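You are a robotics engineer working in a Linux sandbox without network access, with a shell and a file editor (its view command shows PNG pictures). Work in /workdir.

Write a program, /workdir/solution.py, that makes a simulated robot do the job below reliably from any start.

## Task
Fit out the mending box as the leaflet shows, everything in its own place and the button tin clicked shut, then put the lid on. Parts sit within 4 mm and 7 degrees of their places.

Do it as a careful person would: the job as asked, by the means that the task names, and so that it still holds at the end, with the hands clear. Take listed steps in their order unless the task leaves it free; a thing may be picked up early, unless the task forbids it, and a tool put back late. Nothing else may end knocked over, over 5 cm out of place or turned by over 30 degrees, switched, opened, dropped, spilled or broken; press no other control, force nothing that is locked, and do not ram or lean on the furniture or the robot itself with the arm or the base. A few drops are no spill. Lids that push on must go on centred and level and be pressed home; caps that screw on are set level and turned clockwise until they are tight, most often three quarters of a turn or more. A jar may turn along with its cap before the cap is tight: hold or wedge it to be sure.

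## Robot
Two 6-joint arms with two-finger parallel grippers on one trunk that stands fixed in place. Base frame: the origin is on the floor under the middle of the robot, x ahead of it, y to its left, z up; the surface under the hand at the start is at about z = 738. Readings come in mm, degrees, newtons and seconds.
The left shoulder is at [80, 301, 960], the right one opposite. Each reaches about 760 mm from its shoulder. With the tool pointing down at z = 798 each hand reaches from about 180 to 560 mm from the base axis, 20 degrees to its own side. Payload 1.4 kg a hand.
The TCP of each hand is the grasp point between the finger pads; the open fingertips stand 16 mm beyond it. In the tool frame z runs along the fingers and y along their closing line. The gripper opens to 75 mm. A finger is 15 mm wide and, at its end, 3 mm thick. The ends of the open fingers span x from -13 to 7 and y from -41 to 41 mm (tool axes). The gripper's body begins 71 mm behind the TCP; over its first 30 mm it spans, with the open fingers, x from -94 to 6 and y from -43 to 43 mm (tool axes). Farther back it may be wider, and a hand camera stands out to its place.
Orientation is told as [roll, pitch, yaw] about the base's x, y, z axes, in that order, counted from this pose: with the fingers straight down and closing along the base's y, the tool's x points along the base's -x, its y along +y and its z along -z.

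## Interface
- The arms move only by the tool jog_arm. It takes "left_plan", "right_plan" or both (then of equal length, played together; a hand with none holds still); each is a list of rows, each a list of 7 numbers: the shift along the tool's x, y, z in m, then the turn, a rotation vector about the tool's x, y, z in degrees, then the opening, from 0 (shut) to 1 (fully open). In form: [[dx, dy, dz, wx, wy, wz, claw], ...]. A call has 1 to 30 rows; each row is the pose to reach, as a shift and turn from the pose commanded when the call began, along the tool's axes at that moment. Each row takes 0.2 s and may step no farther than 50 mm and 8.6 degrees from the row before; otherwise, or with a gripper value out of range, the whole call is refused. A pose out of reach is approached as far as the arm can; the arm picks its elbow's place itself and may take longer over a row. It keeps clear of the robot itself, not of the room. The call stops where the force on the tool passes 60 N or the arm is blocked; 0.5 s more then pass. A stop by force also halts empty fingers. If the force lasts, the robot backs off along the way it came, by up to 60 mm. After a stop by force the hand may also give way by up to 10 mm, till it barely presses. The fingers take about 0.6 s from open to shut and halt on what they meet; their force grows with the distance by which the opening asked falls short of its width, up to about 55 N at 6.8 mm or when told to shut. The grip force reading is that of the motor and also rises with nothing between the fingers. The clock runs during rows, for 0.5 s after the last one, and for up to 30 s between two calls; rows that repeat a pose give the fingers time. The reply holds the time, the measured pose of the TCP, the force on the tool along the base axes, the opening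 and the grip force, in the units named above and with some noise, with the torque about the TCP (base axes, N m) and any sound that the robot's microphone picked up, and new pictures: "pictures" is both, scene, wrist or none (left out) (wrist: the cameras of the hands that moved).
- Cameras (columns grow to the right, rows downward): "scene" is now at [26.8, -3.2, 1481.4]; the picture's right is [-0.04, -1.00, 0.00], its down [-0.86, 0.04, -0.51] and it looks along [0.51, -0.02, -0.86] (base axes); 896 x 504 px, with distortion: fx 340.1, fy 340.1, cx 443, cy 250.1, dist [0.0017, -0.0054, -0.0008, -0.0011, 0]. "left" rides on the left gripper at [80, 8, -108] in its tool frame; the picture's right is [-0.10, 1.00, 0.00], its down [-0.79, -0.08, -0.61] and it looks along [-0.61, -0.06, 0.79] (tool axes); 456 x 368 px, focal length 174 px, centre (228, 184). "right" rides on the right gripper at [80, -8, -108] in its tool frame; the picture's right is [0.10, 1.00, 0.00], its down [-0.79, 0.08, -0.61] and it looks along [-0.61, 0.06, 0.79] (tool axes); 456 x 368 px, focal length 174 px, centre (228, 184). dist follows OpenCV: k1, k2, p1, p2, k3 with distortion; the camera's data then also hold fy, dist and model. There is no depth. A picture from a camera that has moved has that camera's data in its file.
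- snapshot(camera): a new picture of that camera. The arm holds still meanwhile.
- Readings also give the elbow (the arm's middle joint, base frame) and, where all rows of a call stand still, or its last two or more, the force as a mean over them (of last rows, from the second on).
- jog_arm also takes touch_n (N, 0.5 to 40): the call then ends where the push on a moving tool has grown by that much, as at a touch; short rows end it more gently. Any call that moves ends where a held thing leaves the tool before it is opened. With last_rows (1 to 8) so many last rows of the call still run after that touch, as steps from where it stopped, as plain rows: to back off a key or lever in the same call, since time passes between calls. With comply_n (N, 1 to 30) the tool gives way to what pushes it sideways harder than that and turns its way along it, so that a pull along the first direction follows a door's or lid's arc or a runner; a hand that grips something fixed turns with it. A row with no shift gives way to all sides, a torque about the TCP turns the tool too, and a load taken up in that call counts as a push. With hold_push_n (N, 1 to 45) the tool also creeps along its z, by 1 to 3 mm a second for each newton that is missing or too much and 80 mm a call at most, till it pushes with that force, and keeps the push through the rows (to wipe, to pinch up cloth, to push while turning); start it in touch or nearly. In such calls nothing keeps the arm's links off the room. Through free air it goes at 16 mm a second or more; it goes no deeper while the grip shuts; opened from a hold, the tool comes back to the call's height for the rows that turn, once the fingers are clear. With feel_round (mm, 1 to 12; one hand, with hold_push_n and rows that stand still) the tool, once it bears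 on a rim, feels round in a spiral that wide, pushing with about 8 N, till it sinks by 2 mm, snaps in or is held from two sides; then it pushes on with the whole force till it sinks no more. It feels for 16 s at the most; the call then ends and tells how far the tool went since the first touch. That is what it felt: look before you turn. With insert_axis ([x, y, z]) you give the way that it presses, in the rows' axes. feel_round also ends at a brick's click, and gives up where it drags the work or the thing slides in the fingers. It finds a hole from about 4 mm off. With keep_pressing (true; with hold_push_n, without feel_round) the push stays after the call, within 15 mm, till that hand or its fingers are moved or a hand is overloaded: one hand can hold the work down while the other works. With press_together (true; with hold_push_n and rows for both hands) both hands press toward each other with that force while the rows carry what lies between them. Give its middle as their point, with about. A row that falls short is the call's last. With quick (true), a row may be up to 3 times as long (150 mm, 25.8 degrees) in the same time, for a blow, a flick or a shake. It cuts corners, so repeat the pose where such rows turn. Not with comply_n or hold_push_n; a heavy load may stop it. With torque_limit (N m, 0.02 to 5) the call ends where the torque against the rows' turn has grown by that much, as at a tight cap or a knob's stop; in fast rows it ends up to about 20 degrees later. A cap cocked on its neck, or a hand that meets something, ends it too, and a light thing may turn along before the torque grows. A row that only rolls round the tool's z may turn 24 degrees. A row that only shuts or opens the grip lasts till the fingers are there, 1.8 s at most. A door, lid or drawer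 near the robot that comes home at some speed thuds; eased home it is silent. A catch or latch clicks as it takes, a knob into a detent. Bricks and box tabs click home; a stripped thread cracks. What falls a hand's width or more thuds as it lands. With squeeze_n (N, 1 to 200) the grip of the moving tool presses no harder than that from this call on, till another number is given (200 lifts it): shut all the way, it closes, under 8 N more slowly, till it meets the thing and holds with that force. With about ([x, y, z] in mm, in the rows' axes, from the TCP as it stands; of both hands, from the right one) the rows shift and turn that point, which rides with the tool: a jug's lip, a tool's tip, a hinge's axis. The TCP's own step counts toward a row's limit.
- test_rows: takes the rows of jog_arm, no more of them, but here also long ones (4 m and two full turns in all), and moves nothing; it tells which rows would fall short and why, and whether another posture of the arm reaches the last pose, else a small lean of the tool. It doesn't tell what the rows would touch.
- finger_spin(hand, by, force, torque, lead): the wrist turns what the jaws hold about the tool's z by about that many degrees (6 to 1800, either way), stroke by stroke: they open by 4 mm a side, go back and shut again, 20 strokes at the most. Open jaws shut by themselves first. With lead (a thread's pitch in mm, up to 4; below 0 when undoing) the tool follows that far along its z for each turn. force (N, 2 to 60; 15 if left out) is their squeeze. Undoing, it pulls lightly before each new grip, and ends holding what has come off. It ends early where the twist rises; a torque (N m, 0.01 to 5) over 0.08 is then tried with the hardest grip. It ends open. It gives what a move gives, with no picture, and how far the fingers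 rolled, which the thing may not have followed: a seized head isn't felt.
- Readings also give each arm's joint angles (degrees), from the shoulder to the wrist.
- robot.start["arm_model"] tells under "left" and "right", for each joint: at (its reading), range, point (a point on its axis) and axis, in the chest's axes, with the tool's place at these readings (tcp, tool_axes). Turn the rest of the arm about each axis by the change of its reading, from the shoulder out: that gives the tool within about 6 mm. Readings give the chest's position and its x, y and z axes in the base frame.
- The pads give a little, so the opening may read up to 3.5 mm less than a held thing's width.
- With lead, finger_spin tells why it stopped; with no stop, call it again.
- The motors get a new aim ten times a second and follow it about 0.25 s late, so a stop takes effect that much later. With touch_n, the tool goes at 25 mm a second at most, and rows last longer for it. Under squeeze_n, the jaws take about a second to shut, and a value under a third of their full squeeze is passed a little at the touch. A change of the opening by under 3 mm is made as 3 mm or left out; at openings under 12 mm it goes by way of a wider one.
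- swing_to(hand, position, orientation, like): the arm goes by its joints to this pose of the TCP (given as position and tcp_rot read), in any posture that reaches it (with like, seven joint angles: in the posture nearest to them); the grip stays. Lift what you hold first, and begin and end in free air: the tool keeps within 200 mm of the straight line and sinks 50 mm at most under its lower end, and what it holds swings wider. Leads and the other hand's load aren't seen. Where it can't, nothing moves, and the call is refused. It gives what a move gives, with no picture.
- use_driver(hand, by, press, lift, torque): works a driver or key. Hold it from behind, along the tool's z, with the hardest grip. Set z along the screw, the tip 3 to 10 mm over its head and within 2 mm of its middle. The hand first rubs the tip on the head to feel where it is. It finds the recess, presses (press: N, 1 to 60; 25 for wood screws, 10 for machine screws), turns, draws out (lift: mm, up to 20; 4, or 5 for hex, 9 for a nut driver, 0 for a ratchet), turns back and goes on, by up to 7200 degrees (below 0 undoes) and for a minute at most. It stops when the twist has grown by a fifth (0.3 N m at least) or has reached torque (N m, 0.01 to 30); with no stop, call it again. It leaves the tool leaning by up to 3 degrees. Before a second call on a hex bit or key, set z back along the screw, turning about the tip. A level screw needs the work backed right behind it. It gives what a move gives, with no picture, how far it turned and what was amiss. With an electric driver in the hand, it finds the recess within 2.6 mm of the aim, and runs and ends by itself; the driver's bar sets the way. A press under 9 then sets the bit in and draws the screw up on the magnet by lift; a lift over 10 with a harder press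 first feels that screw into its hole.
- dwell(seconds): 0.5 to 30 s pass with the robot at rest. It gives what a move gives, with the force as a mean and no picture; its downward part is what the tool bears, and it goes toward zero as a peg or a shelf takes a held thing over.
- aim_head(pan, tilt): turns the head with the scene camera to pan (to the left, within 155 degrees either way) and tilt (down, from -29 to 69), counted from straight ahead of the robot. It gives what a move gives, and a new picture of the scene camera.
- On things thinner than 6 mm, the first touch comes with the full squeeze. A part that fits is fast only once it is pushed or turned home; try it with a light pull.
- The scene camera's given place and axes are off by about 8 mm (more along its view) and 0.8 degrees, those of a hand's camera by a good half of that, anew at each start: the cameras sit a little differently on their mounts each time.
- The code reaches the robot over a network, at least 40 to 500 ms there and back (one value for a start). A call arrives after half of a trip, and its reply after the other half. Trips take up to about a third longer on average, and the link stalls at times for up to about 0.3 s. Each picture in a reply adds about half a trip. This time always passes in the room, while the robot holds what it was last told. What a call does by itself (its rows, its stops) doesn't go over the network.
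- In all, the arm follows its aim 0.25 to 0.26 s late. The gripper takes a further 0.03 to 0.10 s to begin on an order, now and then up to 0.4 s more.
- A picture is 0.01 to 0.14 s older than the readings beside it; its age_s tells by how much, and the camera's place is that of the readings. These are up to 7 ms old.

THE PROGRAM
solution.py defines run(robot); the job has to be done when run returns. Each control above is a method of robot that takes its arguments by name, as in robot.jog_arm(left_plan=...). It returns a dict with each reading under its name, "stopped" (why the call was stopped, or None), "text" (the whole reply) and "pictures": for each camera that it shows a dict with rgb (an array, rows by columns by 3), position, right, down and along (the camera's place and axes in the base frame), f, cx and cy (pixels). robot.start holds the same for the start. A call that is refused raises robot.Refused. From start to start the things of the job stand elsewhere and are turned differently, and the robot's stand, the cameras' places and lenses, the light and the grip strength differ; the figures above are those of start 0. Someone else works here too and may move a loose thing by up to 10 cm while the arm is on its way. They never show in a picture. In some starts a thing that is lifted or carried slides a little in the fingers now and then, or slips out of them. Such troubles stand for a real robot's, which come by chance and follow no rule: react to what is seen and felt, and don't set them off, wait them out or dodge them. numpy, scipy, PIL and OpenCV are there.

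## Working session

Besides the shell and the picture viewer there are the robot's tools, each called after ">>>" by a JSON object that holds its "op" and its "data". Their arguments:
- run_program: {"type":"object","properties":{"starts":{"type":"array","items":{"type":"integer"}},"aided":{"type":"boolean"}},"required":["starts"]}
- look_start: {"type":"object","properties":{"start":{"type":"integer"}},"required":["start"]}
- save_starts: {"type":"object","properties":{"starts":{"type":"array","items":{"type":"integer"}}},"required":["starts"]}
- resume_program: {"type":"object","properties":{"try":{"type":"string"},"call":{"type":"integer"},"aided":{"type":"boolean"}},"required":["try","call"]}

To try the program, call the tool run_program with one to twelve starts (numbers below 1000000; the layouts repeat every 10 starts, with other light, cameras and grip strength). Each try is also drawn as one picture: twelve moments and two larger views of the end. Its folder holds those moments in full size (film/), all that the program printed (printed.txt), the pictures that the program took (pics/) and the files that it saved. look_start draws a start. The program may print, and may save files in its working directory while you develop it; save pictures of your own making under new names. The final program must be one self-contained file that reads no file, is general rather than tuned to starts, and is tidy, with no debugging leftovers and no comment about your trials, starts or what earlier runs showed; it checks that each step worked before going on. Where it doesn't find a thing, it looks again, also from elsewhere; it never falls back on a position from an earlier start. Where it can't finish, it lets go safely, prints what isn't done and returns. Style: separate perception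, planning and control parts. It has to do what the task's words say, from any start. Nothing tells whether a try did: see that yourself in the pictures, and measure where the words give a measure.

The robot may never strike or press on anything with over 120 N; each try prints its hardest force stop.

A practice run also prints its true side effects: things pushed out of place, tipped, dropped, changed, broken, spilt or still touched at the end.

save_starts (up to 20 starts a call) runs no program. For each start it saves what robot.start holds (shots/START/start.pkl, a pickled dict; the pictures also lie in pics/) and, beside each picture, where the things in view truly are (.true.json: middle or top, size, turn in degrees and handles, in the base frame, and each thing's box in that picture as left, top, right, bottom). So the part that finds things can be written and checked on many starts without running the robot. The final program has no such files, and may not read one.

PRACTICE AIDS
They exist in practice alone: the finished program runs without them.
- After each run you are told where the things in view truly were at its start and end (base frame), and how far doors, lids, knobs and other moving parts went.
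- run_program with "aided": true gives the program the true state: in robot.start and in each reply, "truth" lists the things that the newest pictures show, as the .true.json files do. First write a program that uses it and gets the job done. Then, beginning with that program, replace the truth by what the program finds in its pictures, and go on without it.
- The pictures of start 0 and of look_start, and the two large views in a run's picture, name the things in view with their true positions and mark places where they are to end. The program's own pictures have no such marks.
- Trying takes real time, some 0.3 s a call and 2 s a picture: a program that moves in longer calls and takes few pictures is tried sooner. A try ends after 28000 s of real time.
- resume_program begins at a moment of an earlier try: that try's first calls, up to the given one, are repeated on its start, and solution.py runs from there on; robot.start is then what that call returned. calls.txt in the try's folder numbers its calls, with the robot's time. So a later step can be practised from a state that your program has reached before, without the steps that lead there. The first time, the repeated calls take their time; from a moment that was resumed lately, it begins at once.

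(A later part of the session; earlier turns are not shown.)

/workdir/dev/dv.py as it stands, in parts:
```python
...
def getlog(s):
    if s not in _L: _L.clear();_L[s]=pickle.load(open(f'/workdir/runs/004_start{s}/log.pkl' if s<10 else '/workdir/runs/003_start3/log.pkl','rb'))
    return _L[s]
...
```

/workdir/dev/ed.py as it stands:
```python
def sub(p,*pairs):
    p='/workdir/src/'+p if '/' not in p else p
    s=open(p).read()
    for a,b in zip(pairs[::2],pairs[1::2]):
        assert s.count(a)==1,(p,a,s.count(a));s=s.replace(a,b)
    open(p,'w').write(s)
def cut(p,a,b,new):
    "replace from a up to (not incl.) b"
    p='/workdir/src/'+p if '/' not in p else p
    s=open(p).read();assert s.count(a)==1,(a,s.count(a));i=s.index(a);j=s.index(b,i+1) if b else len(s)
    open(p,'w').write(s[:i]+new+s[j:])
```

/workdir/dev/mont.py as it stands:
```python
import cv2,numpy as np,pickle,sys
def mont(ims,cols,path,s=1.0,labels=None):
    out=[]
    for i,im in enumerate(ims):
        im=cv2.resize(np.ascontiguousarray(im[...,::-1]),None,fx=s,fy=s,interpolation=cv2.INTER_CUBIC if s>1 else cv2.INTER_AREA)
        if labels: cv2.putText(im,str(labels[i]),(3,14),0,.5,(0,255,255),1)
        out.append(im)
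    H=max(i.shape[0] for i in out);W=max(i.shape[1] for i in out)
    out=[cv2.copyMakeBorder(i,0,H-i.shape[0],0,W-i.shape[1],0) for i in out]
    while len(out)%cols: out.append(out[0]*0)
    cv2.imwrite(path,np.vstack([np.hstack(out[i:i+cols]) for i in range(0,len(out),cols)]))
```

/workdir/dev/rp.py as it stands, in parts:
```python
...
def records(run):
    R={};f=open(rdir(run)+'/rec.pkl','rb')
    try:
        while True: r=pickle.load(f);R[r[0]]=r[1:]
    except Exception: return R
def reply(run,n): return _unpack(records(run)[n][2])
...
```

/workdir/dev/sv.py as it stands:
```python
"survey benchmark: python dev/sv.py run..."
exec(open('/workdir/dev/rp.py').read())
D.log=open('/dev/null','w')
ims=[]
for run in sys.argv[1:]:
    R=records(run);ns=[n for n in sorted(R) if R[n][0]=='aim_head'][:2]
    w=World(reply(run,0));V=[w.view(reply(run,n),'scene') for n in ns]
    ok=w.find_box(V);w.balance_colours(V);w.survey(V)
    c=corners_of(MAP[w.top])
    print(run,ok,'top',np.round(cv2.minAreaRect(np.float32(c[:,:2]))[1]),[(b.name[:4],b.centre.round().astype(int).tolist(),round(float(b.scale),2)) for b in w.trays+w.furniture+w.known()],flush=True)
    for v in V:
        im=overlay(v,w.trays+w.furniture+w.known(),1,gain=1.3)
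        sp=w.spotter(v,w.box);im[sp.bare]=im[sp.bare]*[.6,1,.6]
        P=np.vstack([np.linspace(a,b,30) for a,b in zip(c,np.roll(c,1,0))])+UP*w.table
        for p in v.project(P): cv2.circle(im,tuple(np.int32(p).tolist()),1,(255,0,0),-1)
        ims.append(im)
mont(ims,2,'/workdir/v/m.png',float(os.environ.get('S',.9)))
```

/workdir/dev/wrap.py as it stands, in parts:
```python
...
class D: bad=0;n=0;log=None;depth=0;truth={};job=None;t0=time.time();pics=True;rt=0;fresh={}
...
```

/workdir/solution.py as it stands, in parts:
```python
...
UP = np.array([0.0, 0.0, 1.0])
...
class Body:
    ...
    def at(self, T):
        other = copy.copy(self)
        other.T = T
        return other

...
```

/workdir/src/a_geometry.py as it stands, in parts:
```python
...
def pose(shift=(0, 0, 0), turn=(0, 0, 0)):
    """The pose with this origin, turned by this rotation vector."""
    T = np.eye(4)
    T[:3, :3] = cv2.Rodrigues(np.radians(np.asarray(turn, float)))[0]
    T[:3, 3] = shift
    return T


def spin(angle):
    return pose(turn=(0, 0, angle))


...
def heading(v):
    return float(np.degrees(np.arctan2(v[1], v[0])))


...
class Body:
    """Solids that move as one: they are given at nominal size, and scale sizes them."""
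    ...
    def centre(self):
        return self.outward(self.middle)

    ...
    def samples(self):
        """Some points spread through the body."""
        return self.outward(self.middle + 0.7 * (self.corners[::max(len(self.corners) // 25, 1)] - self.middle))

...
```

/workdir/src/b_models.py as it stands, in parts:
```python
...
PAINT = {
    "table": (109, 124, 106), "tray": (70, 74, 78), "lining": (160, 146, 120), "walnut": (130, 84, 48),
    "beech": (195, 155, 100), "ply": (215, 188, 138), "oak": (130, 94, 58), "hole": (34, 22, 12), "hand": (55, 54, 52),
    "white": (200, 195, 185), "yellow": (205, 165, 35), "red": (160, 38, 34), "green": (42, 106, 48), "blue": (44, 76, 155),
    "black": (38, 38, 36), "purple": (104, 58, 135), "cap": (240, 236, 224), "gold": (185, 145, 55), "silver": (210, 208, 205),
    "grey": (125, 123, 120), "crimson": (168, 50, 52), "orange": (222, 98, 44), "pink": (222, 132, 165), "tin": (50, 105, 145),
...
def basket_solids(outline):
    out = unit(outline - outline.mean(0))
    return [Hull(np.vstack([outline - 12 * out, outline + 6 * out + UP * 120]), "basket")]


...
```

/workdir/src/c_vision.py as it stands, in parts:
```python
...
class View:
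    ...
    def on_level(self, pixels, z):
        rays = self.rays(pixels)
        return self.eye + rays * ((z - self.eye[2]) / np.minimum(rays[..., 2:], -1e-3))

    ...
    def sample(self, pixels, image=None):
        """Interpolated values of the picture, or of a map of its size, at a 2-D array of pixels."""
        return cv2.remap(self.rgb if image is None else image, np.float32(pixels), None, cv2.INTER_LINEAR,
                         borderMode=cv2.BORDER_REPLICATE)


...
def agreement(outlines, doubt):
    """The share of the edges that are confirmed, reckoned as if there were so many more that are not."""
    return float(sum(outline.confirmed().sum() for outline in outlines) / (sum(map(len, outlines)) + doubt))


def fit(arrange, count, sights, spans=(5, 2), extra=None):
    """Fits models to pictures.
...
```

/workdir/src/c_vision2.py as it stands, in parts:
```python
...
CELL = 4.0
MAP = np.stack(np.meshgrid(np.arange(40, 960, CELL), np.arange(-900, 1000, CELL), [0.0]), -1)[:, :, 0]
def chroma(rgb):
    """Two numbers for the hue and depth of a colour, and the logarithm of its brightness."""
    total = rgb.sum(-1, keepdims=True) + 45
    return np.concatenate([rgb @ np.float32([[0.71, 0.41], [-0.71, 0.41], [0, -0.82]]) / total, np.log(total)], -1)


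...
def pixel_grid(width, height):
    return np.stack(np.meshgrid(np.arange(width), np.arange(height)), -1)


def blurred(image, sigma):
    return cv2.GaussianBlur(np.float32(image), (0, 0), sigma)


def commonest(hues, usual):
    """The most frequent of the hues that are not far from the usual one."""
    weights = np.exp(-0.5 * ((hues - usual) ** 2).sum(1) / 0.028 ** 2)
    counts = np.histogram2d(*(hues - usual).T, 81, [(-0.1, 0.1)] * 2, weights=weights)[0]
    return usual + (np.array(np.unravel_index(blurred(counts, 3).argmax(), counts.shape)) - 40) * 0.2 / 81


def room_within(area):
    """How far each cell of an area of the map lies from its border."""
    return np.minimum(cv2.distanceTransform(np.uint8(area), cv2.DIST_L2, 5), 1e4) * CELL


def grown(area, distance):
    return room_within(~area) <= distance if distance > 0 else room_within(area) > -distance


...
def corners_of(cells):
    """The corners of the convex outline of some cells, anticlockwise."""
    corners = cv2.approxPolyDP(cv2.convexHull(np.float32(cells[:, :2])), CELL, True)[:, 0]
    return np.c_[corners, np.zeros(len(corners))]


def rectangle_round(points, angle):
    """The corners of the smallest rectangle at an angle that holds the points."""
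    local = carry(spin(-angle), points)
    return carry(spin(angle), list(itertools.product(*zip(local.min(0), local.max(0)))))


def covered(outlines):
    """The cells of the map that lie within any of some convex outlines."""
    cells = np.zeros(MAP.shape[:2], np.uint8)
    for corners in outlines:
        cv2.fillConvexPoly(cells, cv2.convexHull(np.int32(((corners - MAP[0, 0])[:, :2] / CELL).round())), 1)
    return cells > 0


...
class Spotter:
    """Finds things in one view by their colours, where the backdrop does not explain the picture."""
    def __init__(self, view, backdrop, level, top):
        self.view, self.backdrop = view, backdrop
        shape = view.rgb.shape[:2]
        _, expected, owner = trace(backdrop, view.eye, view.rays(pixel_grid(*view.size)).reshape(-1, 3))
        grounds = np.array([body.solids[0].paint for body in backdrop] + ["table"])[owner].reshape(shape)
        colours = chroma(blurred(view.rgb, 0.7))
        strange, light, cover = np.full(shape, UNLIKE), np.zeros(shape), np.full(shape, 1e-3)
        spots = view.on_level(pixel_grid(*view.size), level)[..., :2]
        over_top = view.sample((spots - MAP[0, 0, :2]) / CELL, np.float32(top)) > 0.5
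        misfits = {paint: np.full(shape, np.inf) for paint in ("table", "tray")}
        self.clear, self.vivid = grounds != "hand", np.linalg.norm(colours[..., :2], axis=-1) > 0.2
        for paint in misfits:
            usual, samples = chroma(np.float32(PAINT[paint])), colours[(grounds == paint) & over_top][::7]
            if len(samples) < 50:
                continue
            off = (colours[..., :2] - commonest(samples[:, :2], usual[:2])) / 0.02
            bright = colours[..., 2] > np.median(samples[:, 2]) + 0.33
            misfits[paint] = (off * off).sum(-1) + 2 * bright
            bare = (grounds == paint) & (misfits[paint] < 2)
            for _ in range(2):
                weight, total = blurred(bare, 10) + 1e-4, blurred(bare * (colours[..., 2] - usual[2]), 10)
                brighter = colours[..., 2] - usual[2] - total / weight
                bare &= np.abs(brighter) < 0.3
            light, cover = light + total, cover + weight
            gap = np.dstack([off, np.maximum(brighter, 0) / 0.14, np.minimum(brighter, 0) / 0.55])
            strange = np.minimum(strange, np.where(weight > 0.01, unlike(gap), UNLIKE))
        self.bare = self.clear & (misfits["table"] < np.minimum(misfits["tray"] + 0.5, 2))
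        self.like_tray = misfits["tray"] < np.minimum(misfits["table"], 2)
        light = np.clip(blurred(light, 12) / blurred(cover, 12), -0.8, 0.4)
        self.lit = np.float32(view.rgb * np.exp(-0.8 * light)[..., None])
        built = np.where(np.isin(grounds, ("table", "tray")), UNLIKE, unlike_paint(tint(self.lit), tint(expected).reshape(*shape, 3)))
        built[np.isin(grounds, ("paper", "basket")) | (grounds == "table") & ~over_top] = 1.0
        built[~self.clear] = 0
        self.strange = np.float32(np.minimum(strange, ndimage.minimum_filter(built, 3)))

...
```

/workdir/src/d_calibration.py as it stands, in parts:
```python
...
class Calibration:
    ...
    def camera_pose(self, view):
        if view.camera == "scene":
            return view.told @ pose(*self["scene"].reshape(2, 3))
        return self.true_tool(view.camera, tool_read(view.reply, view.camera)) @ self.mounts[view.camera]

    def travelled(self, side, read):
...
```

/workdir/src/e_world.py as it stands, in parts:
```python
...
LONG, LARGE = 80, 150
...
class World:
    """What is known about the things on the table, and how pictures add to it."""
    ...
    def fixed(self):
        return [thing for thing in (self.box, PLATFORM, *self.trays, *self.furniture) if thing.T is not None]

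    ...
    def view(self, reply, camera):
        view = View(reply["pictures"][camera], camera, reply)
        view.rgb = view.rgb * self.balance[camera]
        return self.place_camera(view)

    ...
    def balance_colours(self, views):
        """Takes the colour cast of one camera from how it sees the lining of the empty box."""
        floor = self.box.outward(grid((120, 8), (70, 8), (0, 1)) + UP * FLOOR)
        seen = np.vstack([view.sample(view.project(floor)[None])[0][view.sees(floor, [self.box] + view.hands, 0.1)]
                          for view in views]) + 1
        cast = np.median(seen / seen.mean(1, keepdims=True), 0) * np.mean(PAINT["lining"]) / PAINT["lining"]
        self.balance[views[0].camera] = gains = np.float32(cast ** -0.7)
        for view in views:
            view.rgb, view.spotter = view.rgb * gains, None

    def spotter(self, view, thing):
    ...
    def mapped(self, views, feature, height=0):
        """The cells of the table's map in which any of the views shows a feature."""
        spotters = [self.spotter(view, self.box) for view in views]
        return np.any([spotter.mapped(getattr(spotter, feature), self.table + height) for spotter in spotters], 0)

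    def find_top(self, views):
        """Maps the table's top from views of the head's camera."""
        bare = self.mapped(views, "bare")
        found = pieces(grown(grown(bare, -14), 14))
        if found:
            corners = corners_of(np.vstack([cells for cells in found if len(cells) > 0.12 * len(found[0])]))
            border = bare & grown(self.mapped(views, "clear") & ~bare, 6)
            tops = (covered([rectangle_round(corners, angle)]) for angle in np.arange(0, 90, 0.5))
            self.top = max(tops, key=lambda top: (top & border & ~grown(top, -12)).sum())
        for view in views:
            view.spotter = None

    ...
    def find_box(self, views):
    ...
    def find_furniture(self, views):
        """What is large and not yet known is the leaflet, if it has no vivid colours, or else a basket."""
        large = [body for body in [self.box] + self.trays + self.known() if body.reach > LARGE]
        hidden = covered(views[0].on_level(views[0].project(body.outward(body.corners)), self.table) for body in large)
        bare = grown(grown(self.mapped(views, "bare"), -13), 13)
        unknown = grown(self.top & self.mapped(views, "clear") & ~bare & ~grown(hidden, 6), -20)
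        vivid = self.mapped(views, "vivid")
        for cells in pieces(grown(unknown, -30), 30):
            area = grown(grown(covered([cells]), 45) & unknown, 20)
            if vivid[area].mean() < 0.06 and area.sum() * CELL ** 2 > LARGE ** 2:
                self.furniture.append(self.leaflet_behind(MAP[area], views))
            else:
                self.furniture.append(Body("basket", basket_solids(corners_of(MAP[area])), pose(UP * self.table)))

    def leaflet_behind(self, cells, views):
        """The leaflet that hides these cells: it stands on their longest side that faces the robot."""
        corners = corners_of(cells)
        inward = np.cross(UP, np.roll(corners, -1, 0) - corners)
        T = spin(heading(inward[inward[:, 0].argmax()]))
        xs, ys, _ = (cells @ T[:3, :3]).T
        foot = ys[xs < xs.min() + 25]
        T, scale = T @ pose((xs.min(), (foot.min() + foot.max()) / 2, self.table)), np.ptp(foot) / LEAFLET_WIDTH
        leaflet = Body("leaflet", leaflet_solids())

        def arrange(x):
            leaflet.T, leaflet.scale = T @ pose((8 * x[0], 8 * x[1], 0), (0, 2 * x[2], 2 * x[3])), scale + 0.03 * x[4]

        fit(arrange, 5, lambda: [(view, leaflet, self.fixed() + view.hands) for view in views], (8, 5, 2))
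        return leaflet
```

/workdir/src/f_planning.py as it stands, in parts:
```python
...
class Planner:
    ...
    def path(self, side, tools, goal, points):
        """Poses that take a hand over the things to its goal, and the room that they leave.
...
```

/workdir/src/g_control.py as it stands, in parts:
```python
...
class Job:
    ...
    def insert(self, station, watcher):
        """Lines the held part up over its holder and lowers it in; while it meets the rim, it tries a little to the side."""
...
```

View /workdir/v/m.png

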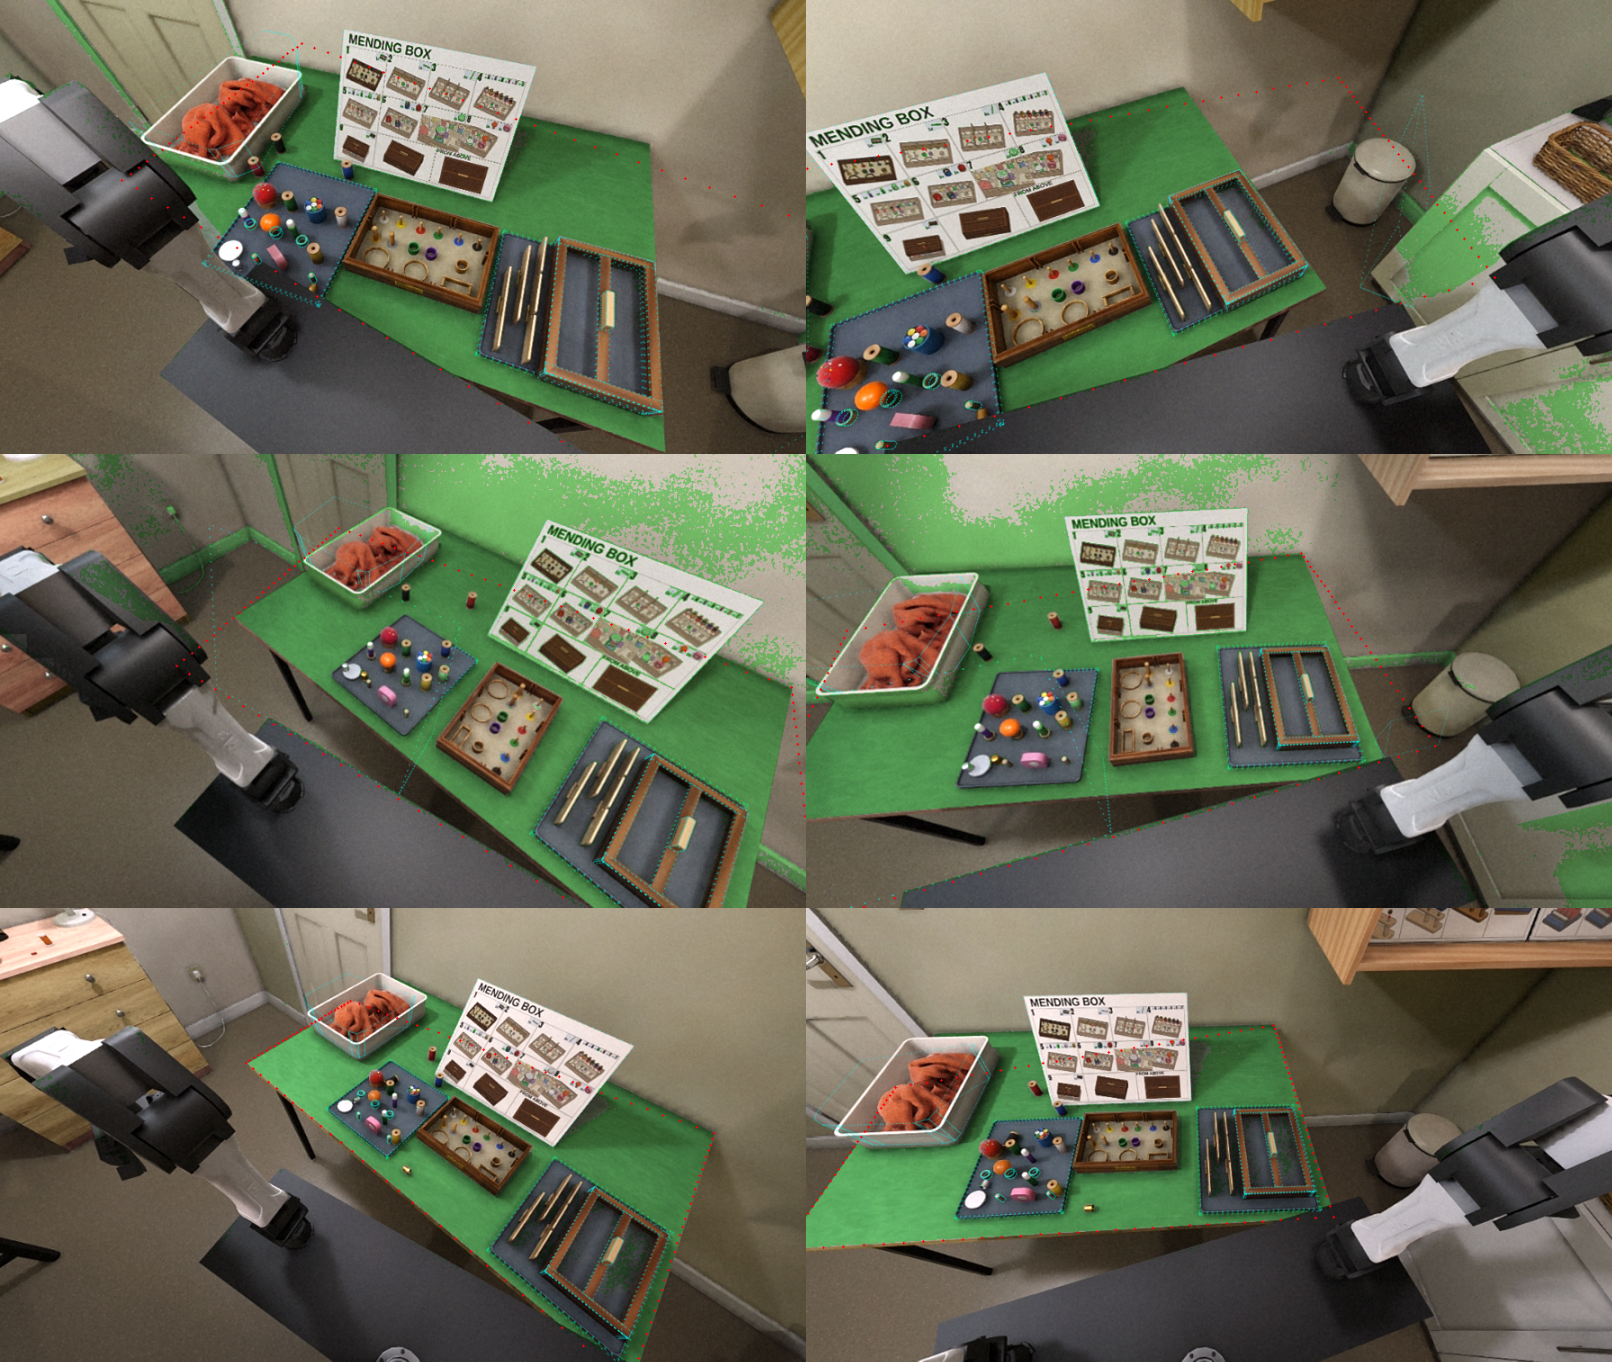

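```bash
cd /workdir && python - <<'E'
import sys;sys.path.insert(0,'dev')
from ed import *
cut('c_vision2.py','def rectangle_round','def covered','''def best_rectangle(values, seed):
    """The cells of the rectangle round a point over which the values of the map's cells add up to the most."""
    def span(steps, weights):
        sums, zero = np.cumsum(np.bincount(steps.ravel() - steps.min(), weights.ravel())), -steps.min()
        return (steps > sums[:zero].argmin() - zero) & (steps <= sums[zero:].argmax())

    def at_angle(angle):
        xs, ys, _ = np.moveaxis(np.int32(((MAP - seed) @ spin(angle)[:3, :3] / CELL).round()), -1, 0)
        wide = span(ys, values * span(xs, values))
        return wide & span(xs, values * wide)

    return max(map(at_angle, np.arange(-45, 45, 0.75)), key=lambda cells: values[cells].sum())


''')
cut('e_world.py','''        bare = self.mapped(views, "bare")
        found =''','''        for view in views:
            view.spotter = None
''','''        bare = grown(grown(self.mapped(views, "bare"), -9), 9)
        if (bare & self.top).any():
            values = np.where(bare, np.where(self.top, 1, 0.6), -0.01 - 0.2 * self.mapped(views, "clear"))
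            self.top = best_rectangle(values, MAP[bare & self.top].mean(0))
''')
sub('e_world.py','''            if vivid[area].mean() < 0.06 and area.sum() * CELL ** 2 > LARGE ** 2:
                self.furniture.append(self.leaflet_behind(MAP[area], views))
            else:
                self.furniture.append(Body("basket", basket_solids(corners_of(MAP[area])), pose(UP * self.table)))
''','''            leaflet = vivid[area].mean() < 0.06 and self.leaflet_behind(MAP[area], views)
            self.furniture.append(leaflet or Body("basket", basket_solids(corners_of(MAP[area])), pose(UP * self.table)))
''',
'''        """The leaflet that hides these cells: it stands''','''        """The leaflet that hides these cells, if it is one: it stands''',
'''        fit(arrange, 5, lambda: [(view, leaflet, self.fixed() + view.hands) for view in views], (8, 5, 2))
        return leaflet
''','''        outlines = fit(arrange, 5, lambda: [(view, leaflet, self.fixed() + view.hands) for view in views], (8, 5, 2))[2]
        leaflet.agreement = agreement(outlines, 4)
        return leaflet if abs(leaflet.scale - 1) < 0.25 and leaflet.agreement > 0.2 else None
''')
sub('/workdir/dev/sv.py',"round(float(b.scale),2))","round(float(b.scale),2),round(float(getattr(b,'agreement',0)),2))","    for v in V:\n","    for v in V[:int(os.environ.get('N',2))]:\n","mont(ims,2,","mont(ims,int(os.environ.get('C',2)),","[(b.name[:4],b.centre.round().astype(int).tolist(),","[(b.name[:2],*b.centre.round().astype(int).tolist()[:2],")
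E
(N=1 C=3 S=.62 python dev/sv.py 020_start1{0,1,2,3,4,5,6,7,8,9} 004_start{4,6} | tr -d "',")
```

```text
020_start10 True top [1332.  672.] [(no 485 350 0.96 0.8) (tr 466 -274 1.0 0.0) (ba 786 714 1.0 0.0) (ba 901 150 1.0 0.0) (ba 790 56 1.0 0.0) (bo 464 -322 0.96 0.0)]
020_start11 False top [1301.  724.] [(no 519 342 1.0 0.41) (tr 473 -277 1.0 0.0) (ba 802 663 1.0 0.0) (ba 536 34 1.0 0.0) (bo 472 -325 1.0 0.0)]
020_start12 True top [1360.  656.] [(no 521 353 0.94 0.72) (tr 510 -304 1.0 0.0) (ba 786 696 1.0 0.0) (le 851 15 1.0 0.86) (bo 512 -350 0.94 0.0)]
020_start13 True top [1314.  791.] [(no 471 322 1.0 0.75) (tr 327 -291 1.0 0.0) (le 672 -59 0.99 0.9) (ba 790 601 1.0 0.0) (bo 313 -345 1.0 0.0)]
020_start14 True top [ 767. 1095.] [(no 306 493 1.06 0.75) (tr 423 -140 1.0 0.0) (le 651 335 1.04 0.89) (bo 437 -201 1.06 0.0)]
020_start15 False top [1337.  796.] [(no 511 197 1.0 0.39) (tr 366 -414 1.0 0.0) (ba 808 503 1.0 0.0) (ba 498 -122 1.0 0.0) (ba 836 -105 1.0 0.0) (bo 350 -462 1.0 0.0)]
020_start16 True top [1367.  814.] [(no 492 288 0.97 0.79) (tr 400 -330 1.0 0.0) (le 759 -101 1.05 0.79) (ba 810 625 1.0 0.0) (bo 389 -380 0.97 0.0)]
020_start17 True top [1364.  799.] [(no 537 368 0.96 0.81) (tr 401 -270 1.0 0.0) (le 767 60 1.04 0.88) (ba 810 683 1.0 0.0) (bo 392 -319 0.96 0.0)]
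020_start18 True top [1348.  800.] [(no 476 351 0.96 0.67) (tr 344 -238 1.0 0.0) (le 718 -22 0.99 0.9) (ba 784 675 1.0 0.0) (bo 329 -299 0.96 0.0)]
020_start19 True top [ 711. 1294.] [(no 473 402 1.03 0.67) (tr 564 -213 1.0 0.0) (ba 714 792 1.0 0.0) (le 809 218 0.87 0.88) (bo 572 -254 1.03 0.0)]Traceback (most recent call last):
  File "/workdir/dev/sv.py", line 6, in <module>
    R=records(run);ns=[n for n in sorted(R) if R[n][0]=='aim_head'][:2]
  File "<string>", line 9, in records
FileNotFoundError: [Errno 2] No such file or directory: '/workdir/runs/004_start4/rec.pkl'
```

```bash
cd /workdir && (N=2 C=2 S=.8 python dev/sv.py 020_start1{0,1,5,9} | tr -d "',"); head -12 runs/020_start11/log.txt | grep -E "register|survey" | cut -c1-300;  head -12 runs/020_start15/log.txt | grep -E "register|survey" | cut -c1-300
```

```text
020_start10 True top [1332.  672.] [(no 485 350 0.96 0.8) (tr 466 -274 1.0 0.0) (ba 786 714 1.0 0.0) (ba 901 150 1.0 0.0) (ba 790 56 1.0 0.0) (bo 464 -322 0.96 0.0)]
020_start11 False top [1301.  724.] [(no 519 342 1.0 0.41) (tr 473 -277 1.0 0.0) (ba 802 663 1.0 0.0) (ba 536 34 1.0 0.0) (bo 472 -325 1.0 0.0)]
020_start15 False top [1337.  796.] [(no 511 197 1.0 0.39) (tr 366 -414 1.0 0.0) (ba 808 503 1.0 0.0) (ba 498 -122 1.0 0.0) (ba 836 -105 1.0 0.0) (bo 350 -462 1.0 0.0)]
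020_start19 True top [ 711. 1294.] [(no 473 402 1.03 0.67) (tr 564 -213 1.0 0.0) (ba 714 792 1.0 0.0) (le 809 218 0.87 0.88) (bo 572 -254 1.03 0.0)]
   7    18s  register scene agr 0.85 surprise 1.0 box [527.3  32.3 738.1 -99.1] scale 0.984 [0.5s]
   7    18s  register scene agr 0.86 surprise 3.0 box [526.1  31.3 736.5 -99.2] scale 0.990 [0.5s]
   7    18s  survey [('box', [526.0, 31.0, 764.0]), ('platform', [-74.0, 0.0, 1045.0]), ('notions tray', [526.0, 351.0, 754.0]), ('tray', [482.0, -278.0, 743.0]), ('basket', [810.0, 685.0, 797.0]), ('leaflet', [843.0, -27.0, 777.0]), ('basket', [768.0, -44.0, 797.0]), ('basket', [915.0, 307.0, 797.0
   7    17s  register scene agr 0.90 surprise 0.4 box [ 478.3 -118.3  743.  -101.8] scale 1.024 [0.5s]
   7    17s  register scene agr 0.91 surprise 0.3 box [ 477.2 -117.7  743.  -101.8] scale 1.025 [0.5s]
   7    17s  survey [('box', [477.0, -118.0, 772.0]), ('platform', [-74.0, 0.0, 1045.0]), ('notions tray', [511.0, 195.0, 762.0]), ('tray', [366.0, -412.0, 749.0]), ('leaflet', [761.0, -196.0, 869.0]), ('basket', [808.0, 503.0, 803.0]), ('box lid', [356.0, -460.0, 777.0])] [9.9s]
```

View /workdir/v/m.png

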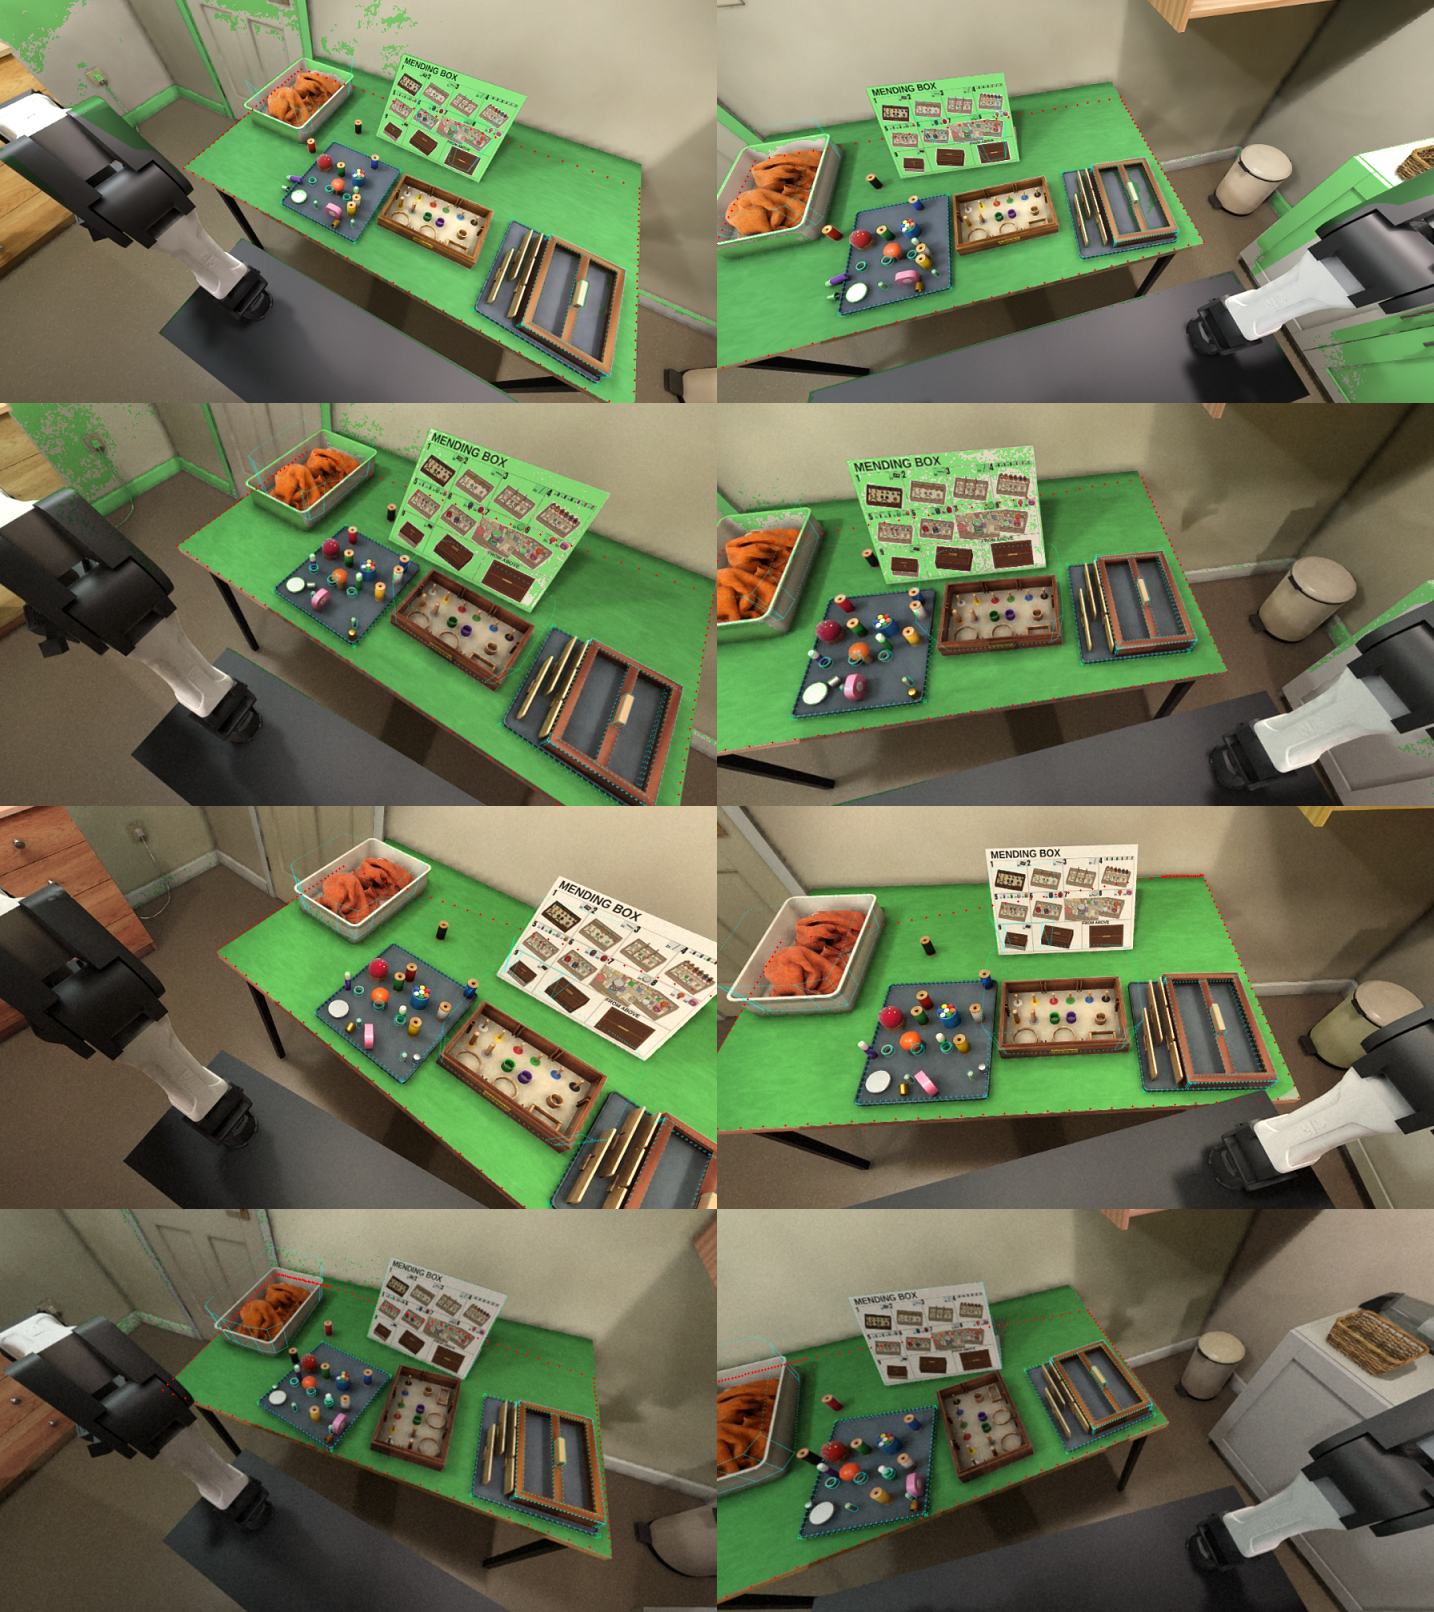

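```bash
cd /workdir && ls shots | tr '\n' ' '; ls shots/0 shots/0/pics runs/004_start4 | head -30; python - <<'E'
import json
for t in json.load(open('/workdir/shots/0/pics/000_scene.true.json')):
    if 'leaf' in t['name'] or 'bask' in t['name'] or t['name']=='mending box' or 'tray' in t['name']: print(t)
E
sed -n 26,34p dev/dv.py
```

```text
0 1 10 11 12 13 14 15 16 17 18 19 2 20 21 23 24 25 26 27 28 29 3 30 31 32 33 34 35 36 37 38 39 4 5 6 7 8 9 runs/004_start4:
calls.txt
film
film.png
log.pkl
pics
printed.txt
solution.py

shots/0:
pics
start.pkl

shots/0/pics:
000_left.json
000_left.png
000_left.true.json
000_right.json
000_right.png
000_right.true.json
000_scene.json
000_scene.png
000_scene.true.json
def getlog(s):
    if s not in _L: _L.clear();_L[s]=pickle.load(open(f'/workdir/runs/004_start{s}/log.pkl' if s<10 else '/workdir/runs/003_start3/log.pkl','rb'))
    return _L[s]
def getview(s,i):
    global CAL
    if 'CAL' not in globals(): CAL=pickle.load(open('/workdir/dev/cal1.pkl','rb'))
    o=getlog(s)[i];(c,p),=o['pictures'].items();v=View(p,c);T,B,sc=CAL[s]['T'][i];T=inverse(B)@T;T[:3,3]*=CAL[s]['scale']/sc;v.T=CAL[s]['box']@T;v.scale=CAL[s]['scale'];v.table=CAL[s]['box'][2,3]
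    v.hand=[Body('hand',finger_solids(o[c+'_grip_width'])+palm_solids(75),v.T@inverse(CAL[s]['mounts'][c]))] if c!='scene' else [];return v
def patch(view,P,size=80,n=240,gain=1.15):Traceback (most recent call last):
  File "<stdin>", line 3, in <module>
TypeError: string indices must be integers, not 'str'
```

```bash
cd /workdir && python - <<'E'
import json
for s in list(range(20)):
  J=json.load(open(f'/workdir/shots/{s}/pics/000_scene.true.json'))
  L=J if isinstance(J,list) else [v for v in J.values() if isinstance(v,list)][0]
  if s==0: print(list(J),L[0],sorted({t['name'] for t in L}))
  print(s,*[(t['name'][-6:],[round(x) for x in t['centre']],[round(x) for x in t['size']],t.get('turn_deg',t.get('yaw'))) for t in L if 'leaf' in t['name'] or 'bask' in t['name'] or t['name']=='mending box' or 'laund' in t['name']])
E
```

```text
['time_s', 'things'] {'name': 'mending box', 'centre': [511.0, 52.0, 765.0], 'size': [278.0, 182.0, 56.0], 'yaw': -90.0, 'tilt': 0, 'foot_top_z': [738.0, 793.0], 'box': [356, 190, 467, 263]} ['black thread reel', 'blue thread reel', 'gold thimble', 'green needle case', 'green thread reel', 'long divider', 'mending box', 'mending box lid', 'pin cushion', 'purple needle case', 'red thread reel', 'short divider', 'silver thimble', 'white thread reel', 'yellow thread reel']
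0 ('ng box', [511, 52, 765], [278, 182, 56], -90.0)
1 ('ng box', [530, 41, 764], [289, 189, 58], -98.0)
2 ('ng box', [531, 27, 767], [270, 177, 54], -94.0)
3 ('ng box', [407, 14, 772], [293, 192, 59], -109.0)
4 ('ng box', [389, 184, 779], [304, 199, 61], -80.0)
5 ('ng box', [478, -118, 773], [298, 195, 60], -102.0)
6 ('ng box', [448, 4, 775], [277, 181, 55], 172.0)
7 ('ng box', [518, 61, 772], [275, 180, 55], -104.0)
8 ('ng box', [425, 60, 774], [276, 181, 55], -100.0)
9 ('ng box', [539, 122, 770], [308, 202, 62], 11.0)
10 ('ng box', [511, 52, 765], [278, 182, 56], -90.0)
11 ('ng box', [530, 41, 764], [289, 189, 58], -98.0)
12 ('ng box', [531, 27, 767], [270, 177, 54], -94.0)
13 ('ng box', [407, 14, 772], [293, 192, 59], -109.0)
14 ('ng box', [389, 184, 779], [304, 199, 61], -80.0)
15 ('ng box', [478, -118, 773], [298, 195, 60], -102.0)
16 ('ng box', [448, 4, 775], [277, 181, 55], 172.0)
17 ('ng box', [518, 61, 772], [275, 180, 55], -104.0)
18 ('ng box', [425, 60, 774], [276, 181, 55], -100.0)
19 ('ng box', [539, 122, 770], [308, 202, 62], 11.0)
```

```bash
cd /workdir && cat > dev/svl.py <<'E'
exec(open('/workdir/dev/rp.py').read())
import json
D.log=open('/dev/null','w')
def case(name):
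    "sN = start picture, oN = 004 overview, else run"
    if name[0]=='s': st=pickle.load(open(f'/workdir/shots/{name[1:]}/start.pkl','rb'));O=[st];k=int(name[1:])
    elif name[0]=='o':
        k=int(name[1:]);st=pickle.load(open(f'/workdir/shots/{k}/start.pkl','rb'));O=[o for o in getlog(k) if list(o.get('pictures') or {})==['scene']][:2]
    else:
        R=records(name);st=reply(name,0);O=[reply(name,n) for n in sorted(R) if R[n][0]=='aim_head'][:2];k=int(name.split('start')[1])
    w=World(st);tr=json.load(open(f'/workdir/shots/{k%10}/pics/000_scene.true.json'))['things']
    return w,[w.view(o,'scene') for o in O],{t['name']:t for t in tr}
E
cat > /tmp/a.py <<'E'
exec(open('/workdir/dev/svl.py').read())
ims=[]
for n in ('020_start10','020_start11','020_start16'):
    w,V,tr=case(n);v=V[1]
    c=chroma(blurred(v.rgb,1.5));top=v.sample((v.on_level(pixel_grid(*v.size),740)[...,:2]-MAP[0,0,:2])/CELL,np.float32(w.top))>.5
    h=commonest(c[top][::7,:2],chroma(np.float32(PAINT['table']))[:2]);d=c[...,:2]-h;print(n,(h*1000).round())
    ims.append(np.uint8(np.clip(128+np.dstack([d[...,0],d[...,1],-d[...,0]])*2500,0,255))[40:420,:700])
    g=blurred(np.log(v.rgb.sum(2)+45),1.0);m=np.hypot(*np.gradient(g))
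    ims.append(np.uint8(np.clip(np.dstack([m]*3)*255/.06,0,255))[40:420,:700])
mont(ims,2,'/workdir/v/m.png',.9)
E
python /tmp/a.py
```

```text
020_start10 [-23.   3.]
020_start11 [-6. 25.]
020_start16 [-13.  13.]
```

View /workdir/v/m.png

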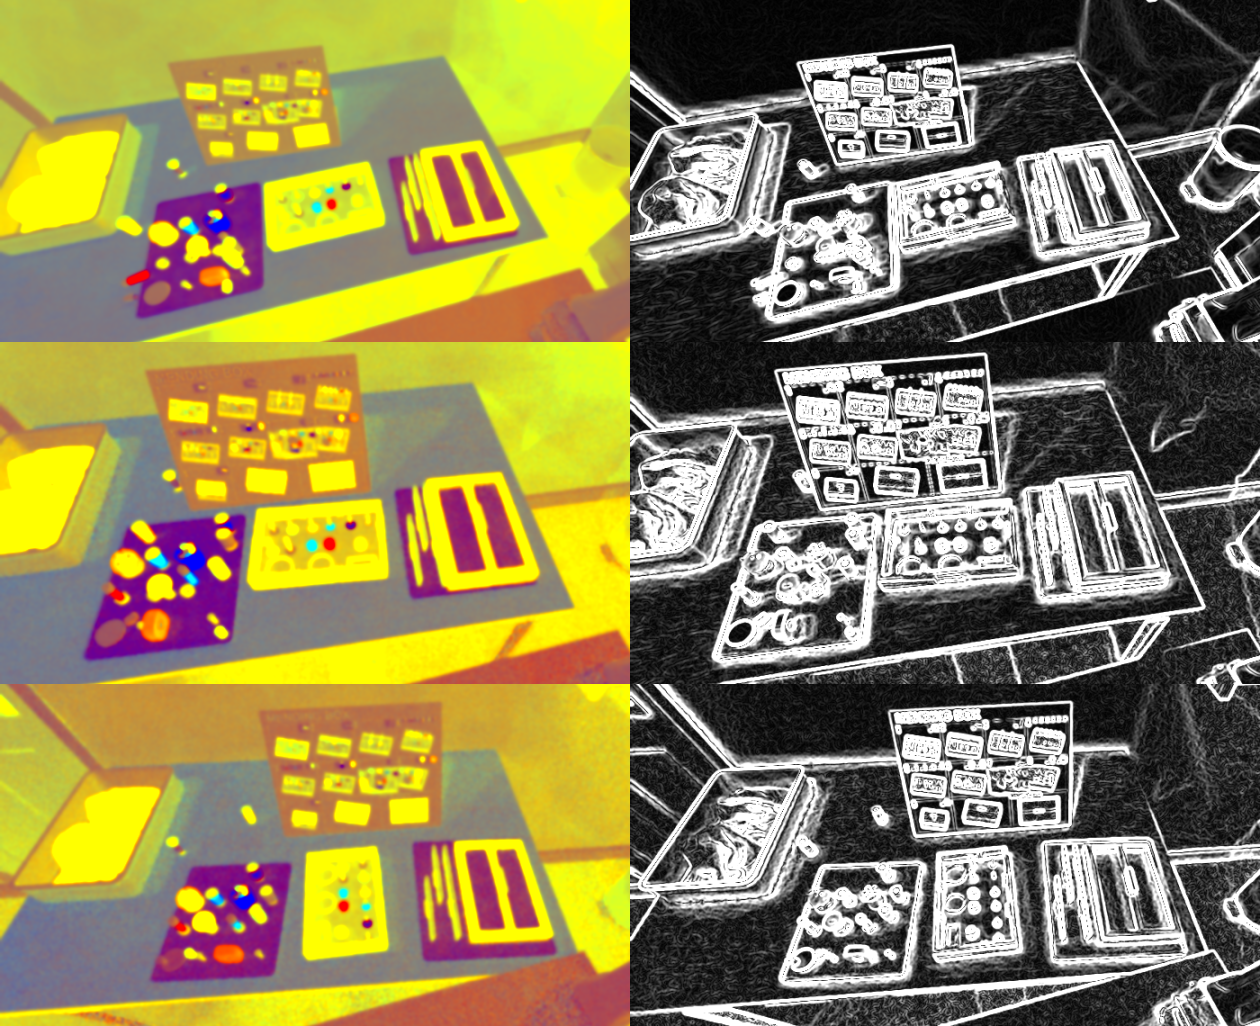

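```bash
cd /workdir && python - <<'E'
import sys;sys.path.insert(0,'dev')
from ed import *
sub('c_vision2.py','''def room_within(area):''','''def expanse(hues, hue):
    """Where a picture has one hue, which may drift slowly across it."""
    gaps, drift = blurred(hues - hue, 1.4), 0
    for _ in range(3):
        alike = np.linalg.norm(gaps - drift, axis=-1) < 0.0115
        drift = blurred(gaps * alike[..., None], 20) / (blurred(alike, 20)[..., None] + 0.05)
    return alike


def room_within(area):''',
'''            off = (colours[..., :2] - commonest(samples[:, :2], usual[:2])) / 0.02
''','''            hues[paint] = commonest(samples[:, :2], usual[:2])
            off = (colours[..., :2] - hues[paint]) / 0.02
''',
'''        misfits = {paint: np.full(shape, np.inf) for paint in ("table", "tray")}
''','''        misfits, hues = {paint: np.full(shape, np.inf) for paint in ("table", "tray")}, {"table": 1.0}
''',
'''        self.bare = self.clear & (misfits["table"] < np.minimum(misfits["tray"] + 0.5, 2))
        self.like_tray = misfits["tray"] < np.minimum(misfits["table"], 2)
''','''        if view.camera == "scene":
            self.bare = self.clear & expanse(colours[..., :2], hues["table"])
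            self.like_tray = misfits["tray"] < np.minimum(misfits["table"], 2)
''')
E
cat > /tmp/a.py <<'E'
exec(open('/workdir/dev/svl.py').read())
f=World.refined
def g(s,t,T,V):
    b=f(s,t,T,V);print('   ',t.at(T).centre.round(),round(heading(T[:3,0])),'->',b.centre.round(),round(heading(b.T[:3,0])),f'{b.agreement:.2f} {b.merit:.0f}');return b
World.refined=g
p=Spotter.places
def q(s,*a): r=p(s,*a);print(' places',np.round(r)[:,:2].astype(int).tolist());return r
Spotter.places=q
for n in ('020_start11','020_start15'):
    w,V,tr=case(n);print(n,tr['mending box']['centre'],tr['mending box']['yaw']);print(w.find_box(V))
E
python /tmp/a.py
```

```text
020_start11 [530.0, 41.0, 764.0] -98.0
 places [[512, 20], [836, -40], [868, 264], [728, 552], [860, 108], [488, -128], [536, 168], [880, 536]]
    [517.  27. 768.] -101 -> [518.  27. 767.] -99 0.57 23943
    [517.  27. 768.] 79 -> [515.  27. 768.] 82 0.29 11521
    [524.  59. 768.] -101 -> [522.  68. 768.] -98 0.23 6982
    [524.  59. 768.] 79 -> [520.  67. 768.] 82 0.20 6191
    [512. -18. 768.] -101 -> [512. -12. 768.] -101 0.22 6588
 places [[512, 24], [836, -32], [720, 552], [856, 268], [488, -124], [832, 120], [872, 536], [956, -124]]
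    [515.  30. 768.] -101 -> [515.  28. 767.] -100 0.50 21219
    [514.  24. 768.] 79 -> [510.  26. 768.] 81 0.29 10933
    [581.  32. 768.] -5 -> [584.  29. 768.] -9 0.15 4172
    [587.  55. 768.] 169 -> [586.  51. 768.] 170 0.13 3601
True
020_start15 [478.0, -118.0, 773.0] -102.0
 places [[468, -120], [956, -364], [840, -268], [868, -120], [424, -264], [812, -416], [492, 28], [732, 396]]
    [ 476. -119.  768.] -101 -> [ 476. -118.  769.] -102 0.60 29904
    [ 476. -119.  768.] 79 -> [ 476. -118.  768.] 78 0.25 13063
    [486. -80. 768.] -101 -> [486. -79. 769.] -102 0.26 10269
    [486. -80. 768.] 79 -> [485. -82. 768.] 77 0.21 8541
    [ 470. -151.  768.] -101 -> [ 468. -159.  768.] -102 0.23 9315
 places [[468, -112], [956, -360], [844, -260], [872, -112], [424, -256], [748, 392], [896, 356], [812, -408]]
    [ 475. -119.  768.] -101 -> [ 475. -117.  769.] -102 0.60 29730
    [ 475. -119.  768.] 79 -> [ 474. -117.  768.] 78 0.25 12943
    [ 463. -169.  768.] -101 -> [ 466. -160.  768.] -102 0.23 9087
    [ 463. -169.  768.] 79 -> [ 465. -163.  768.] 78 0.17 7132
True
```

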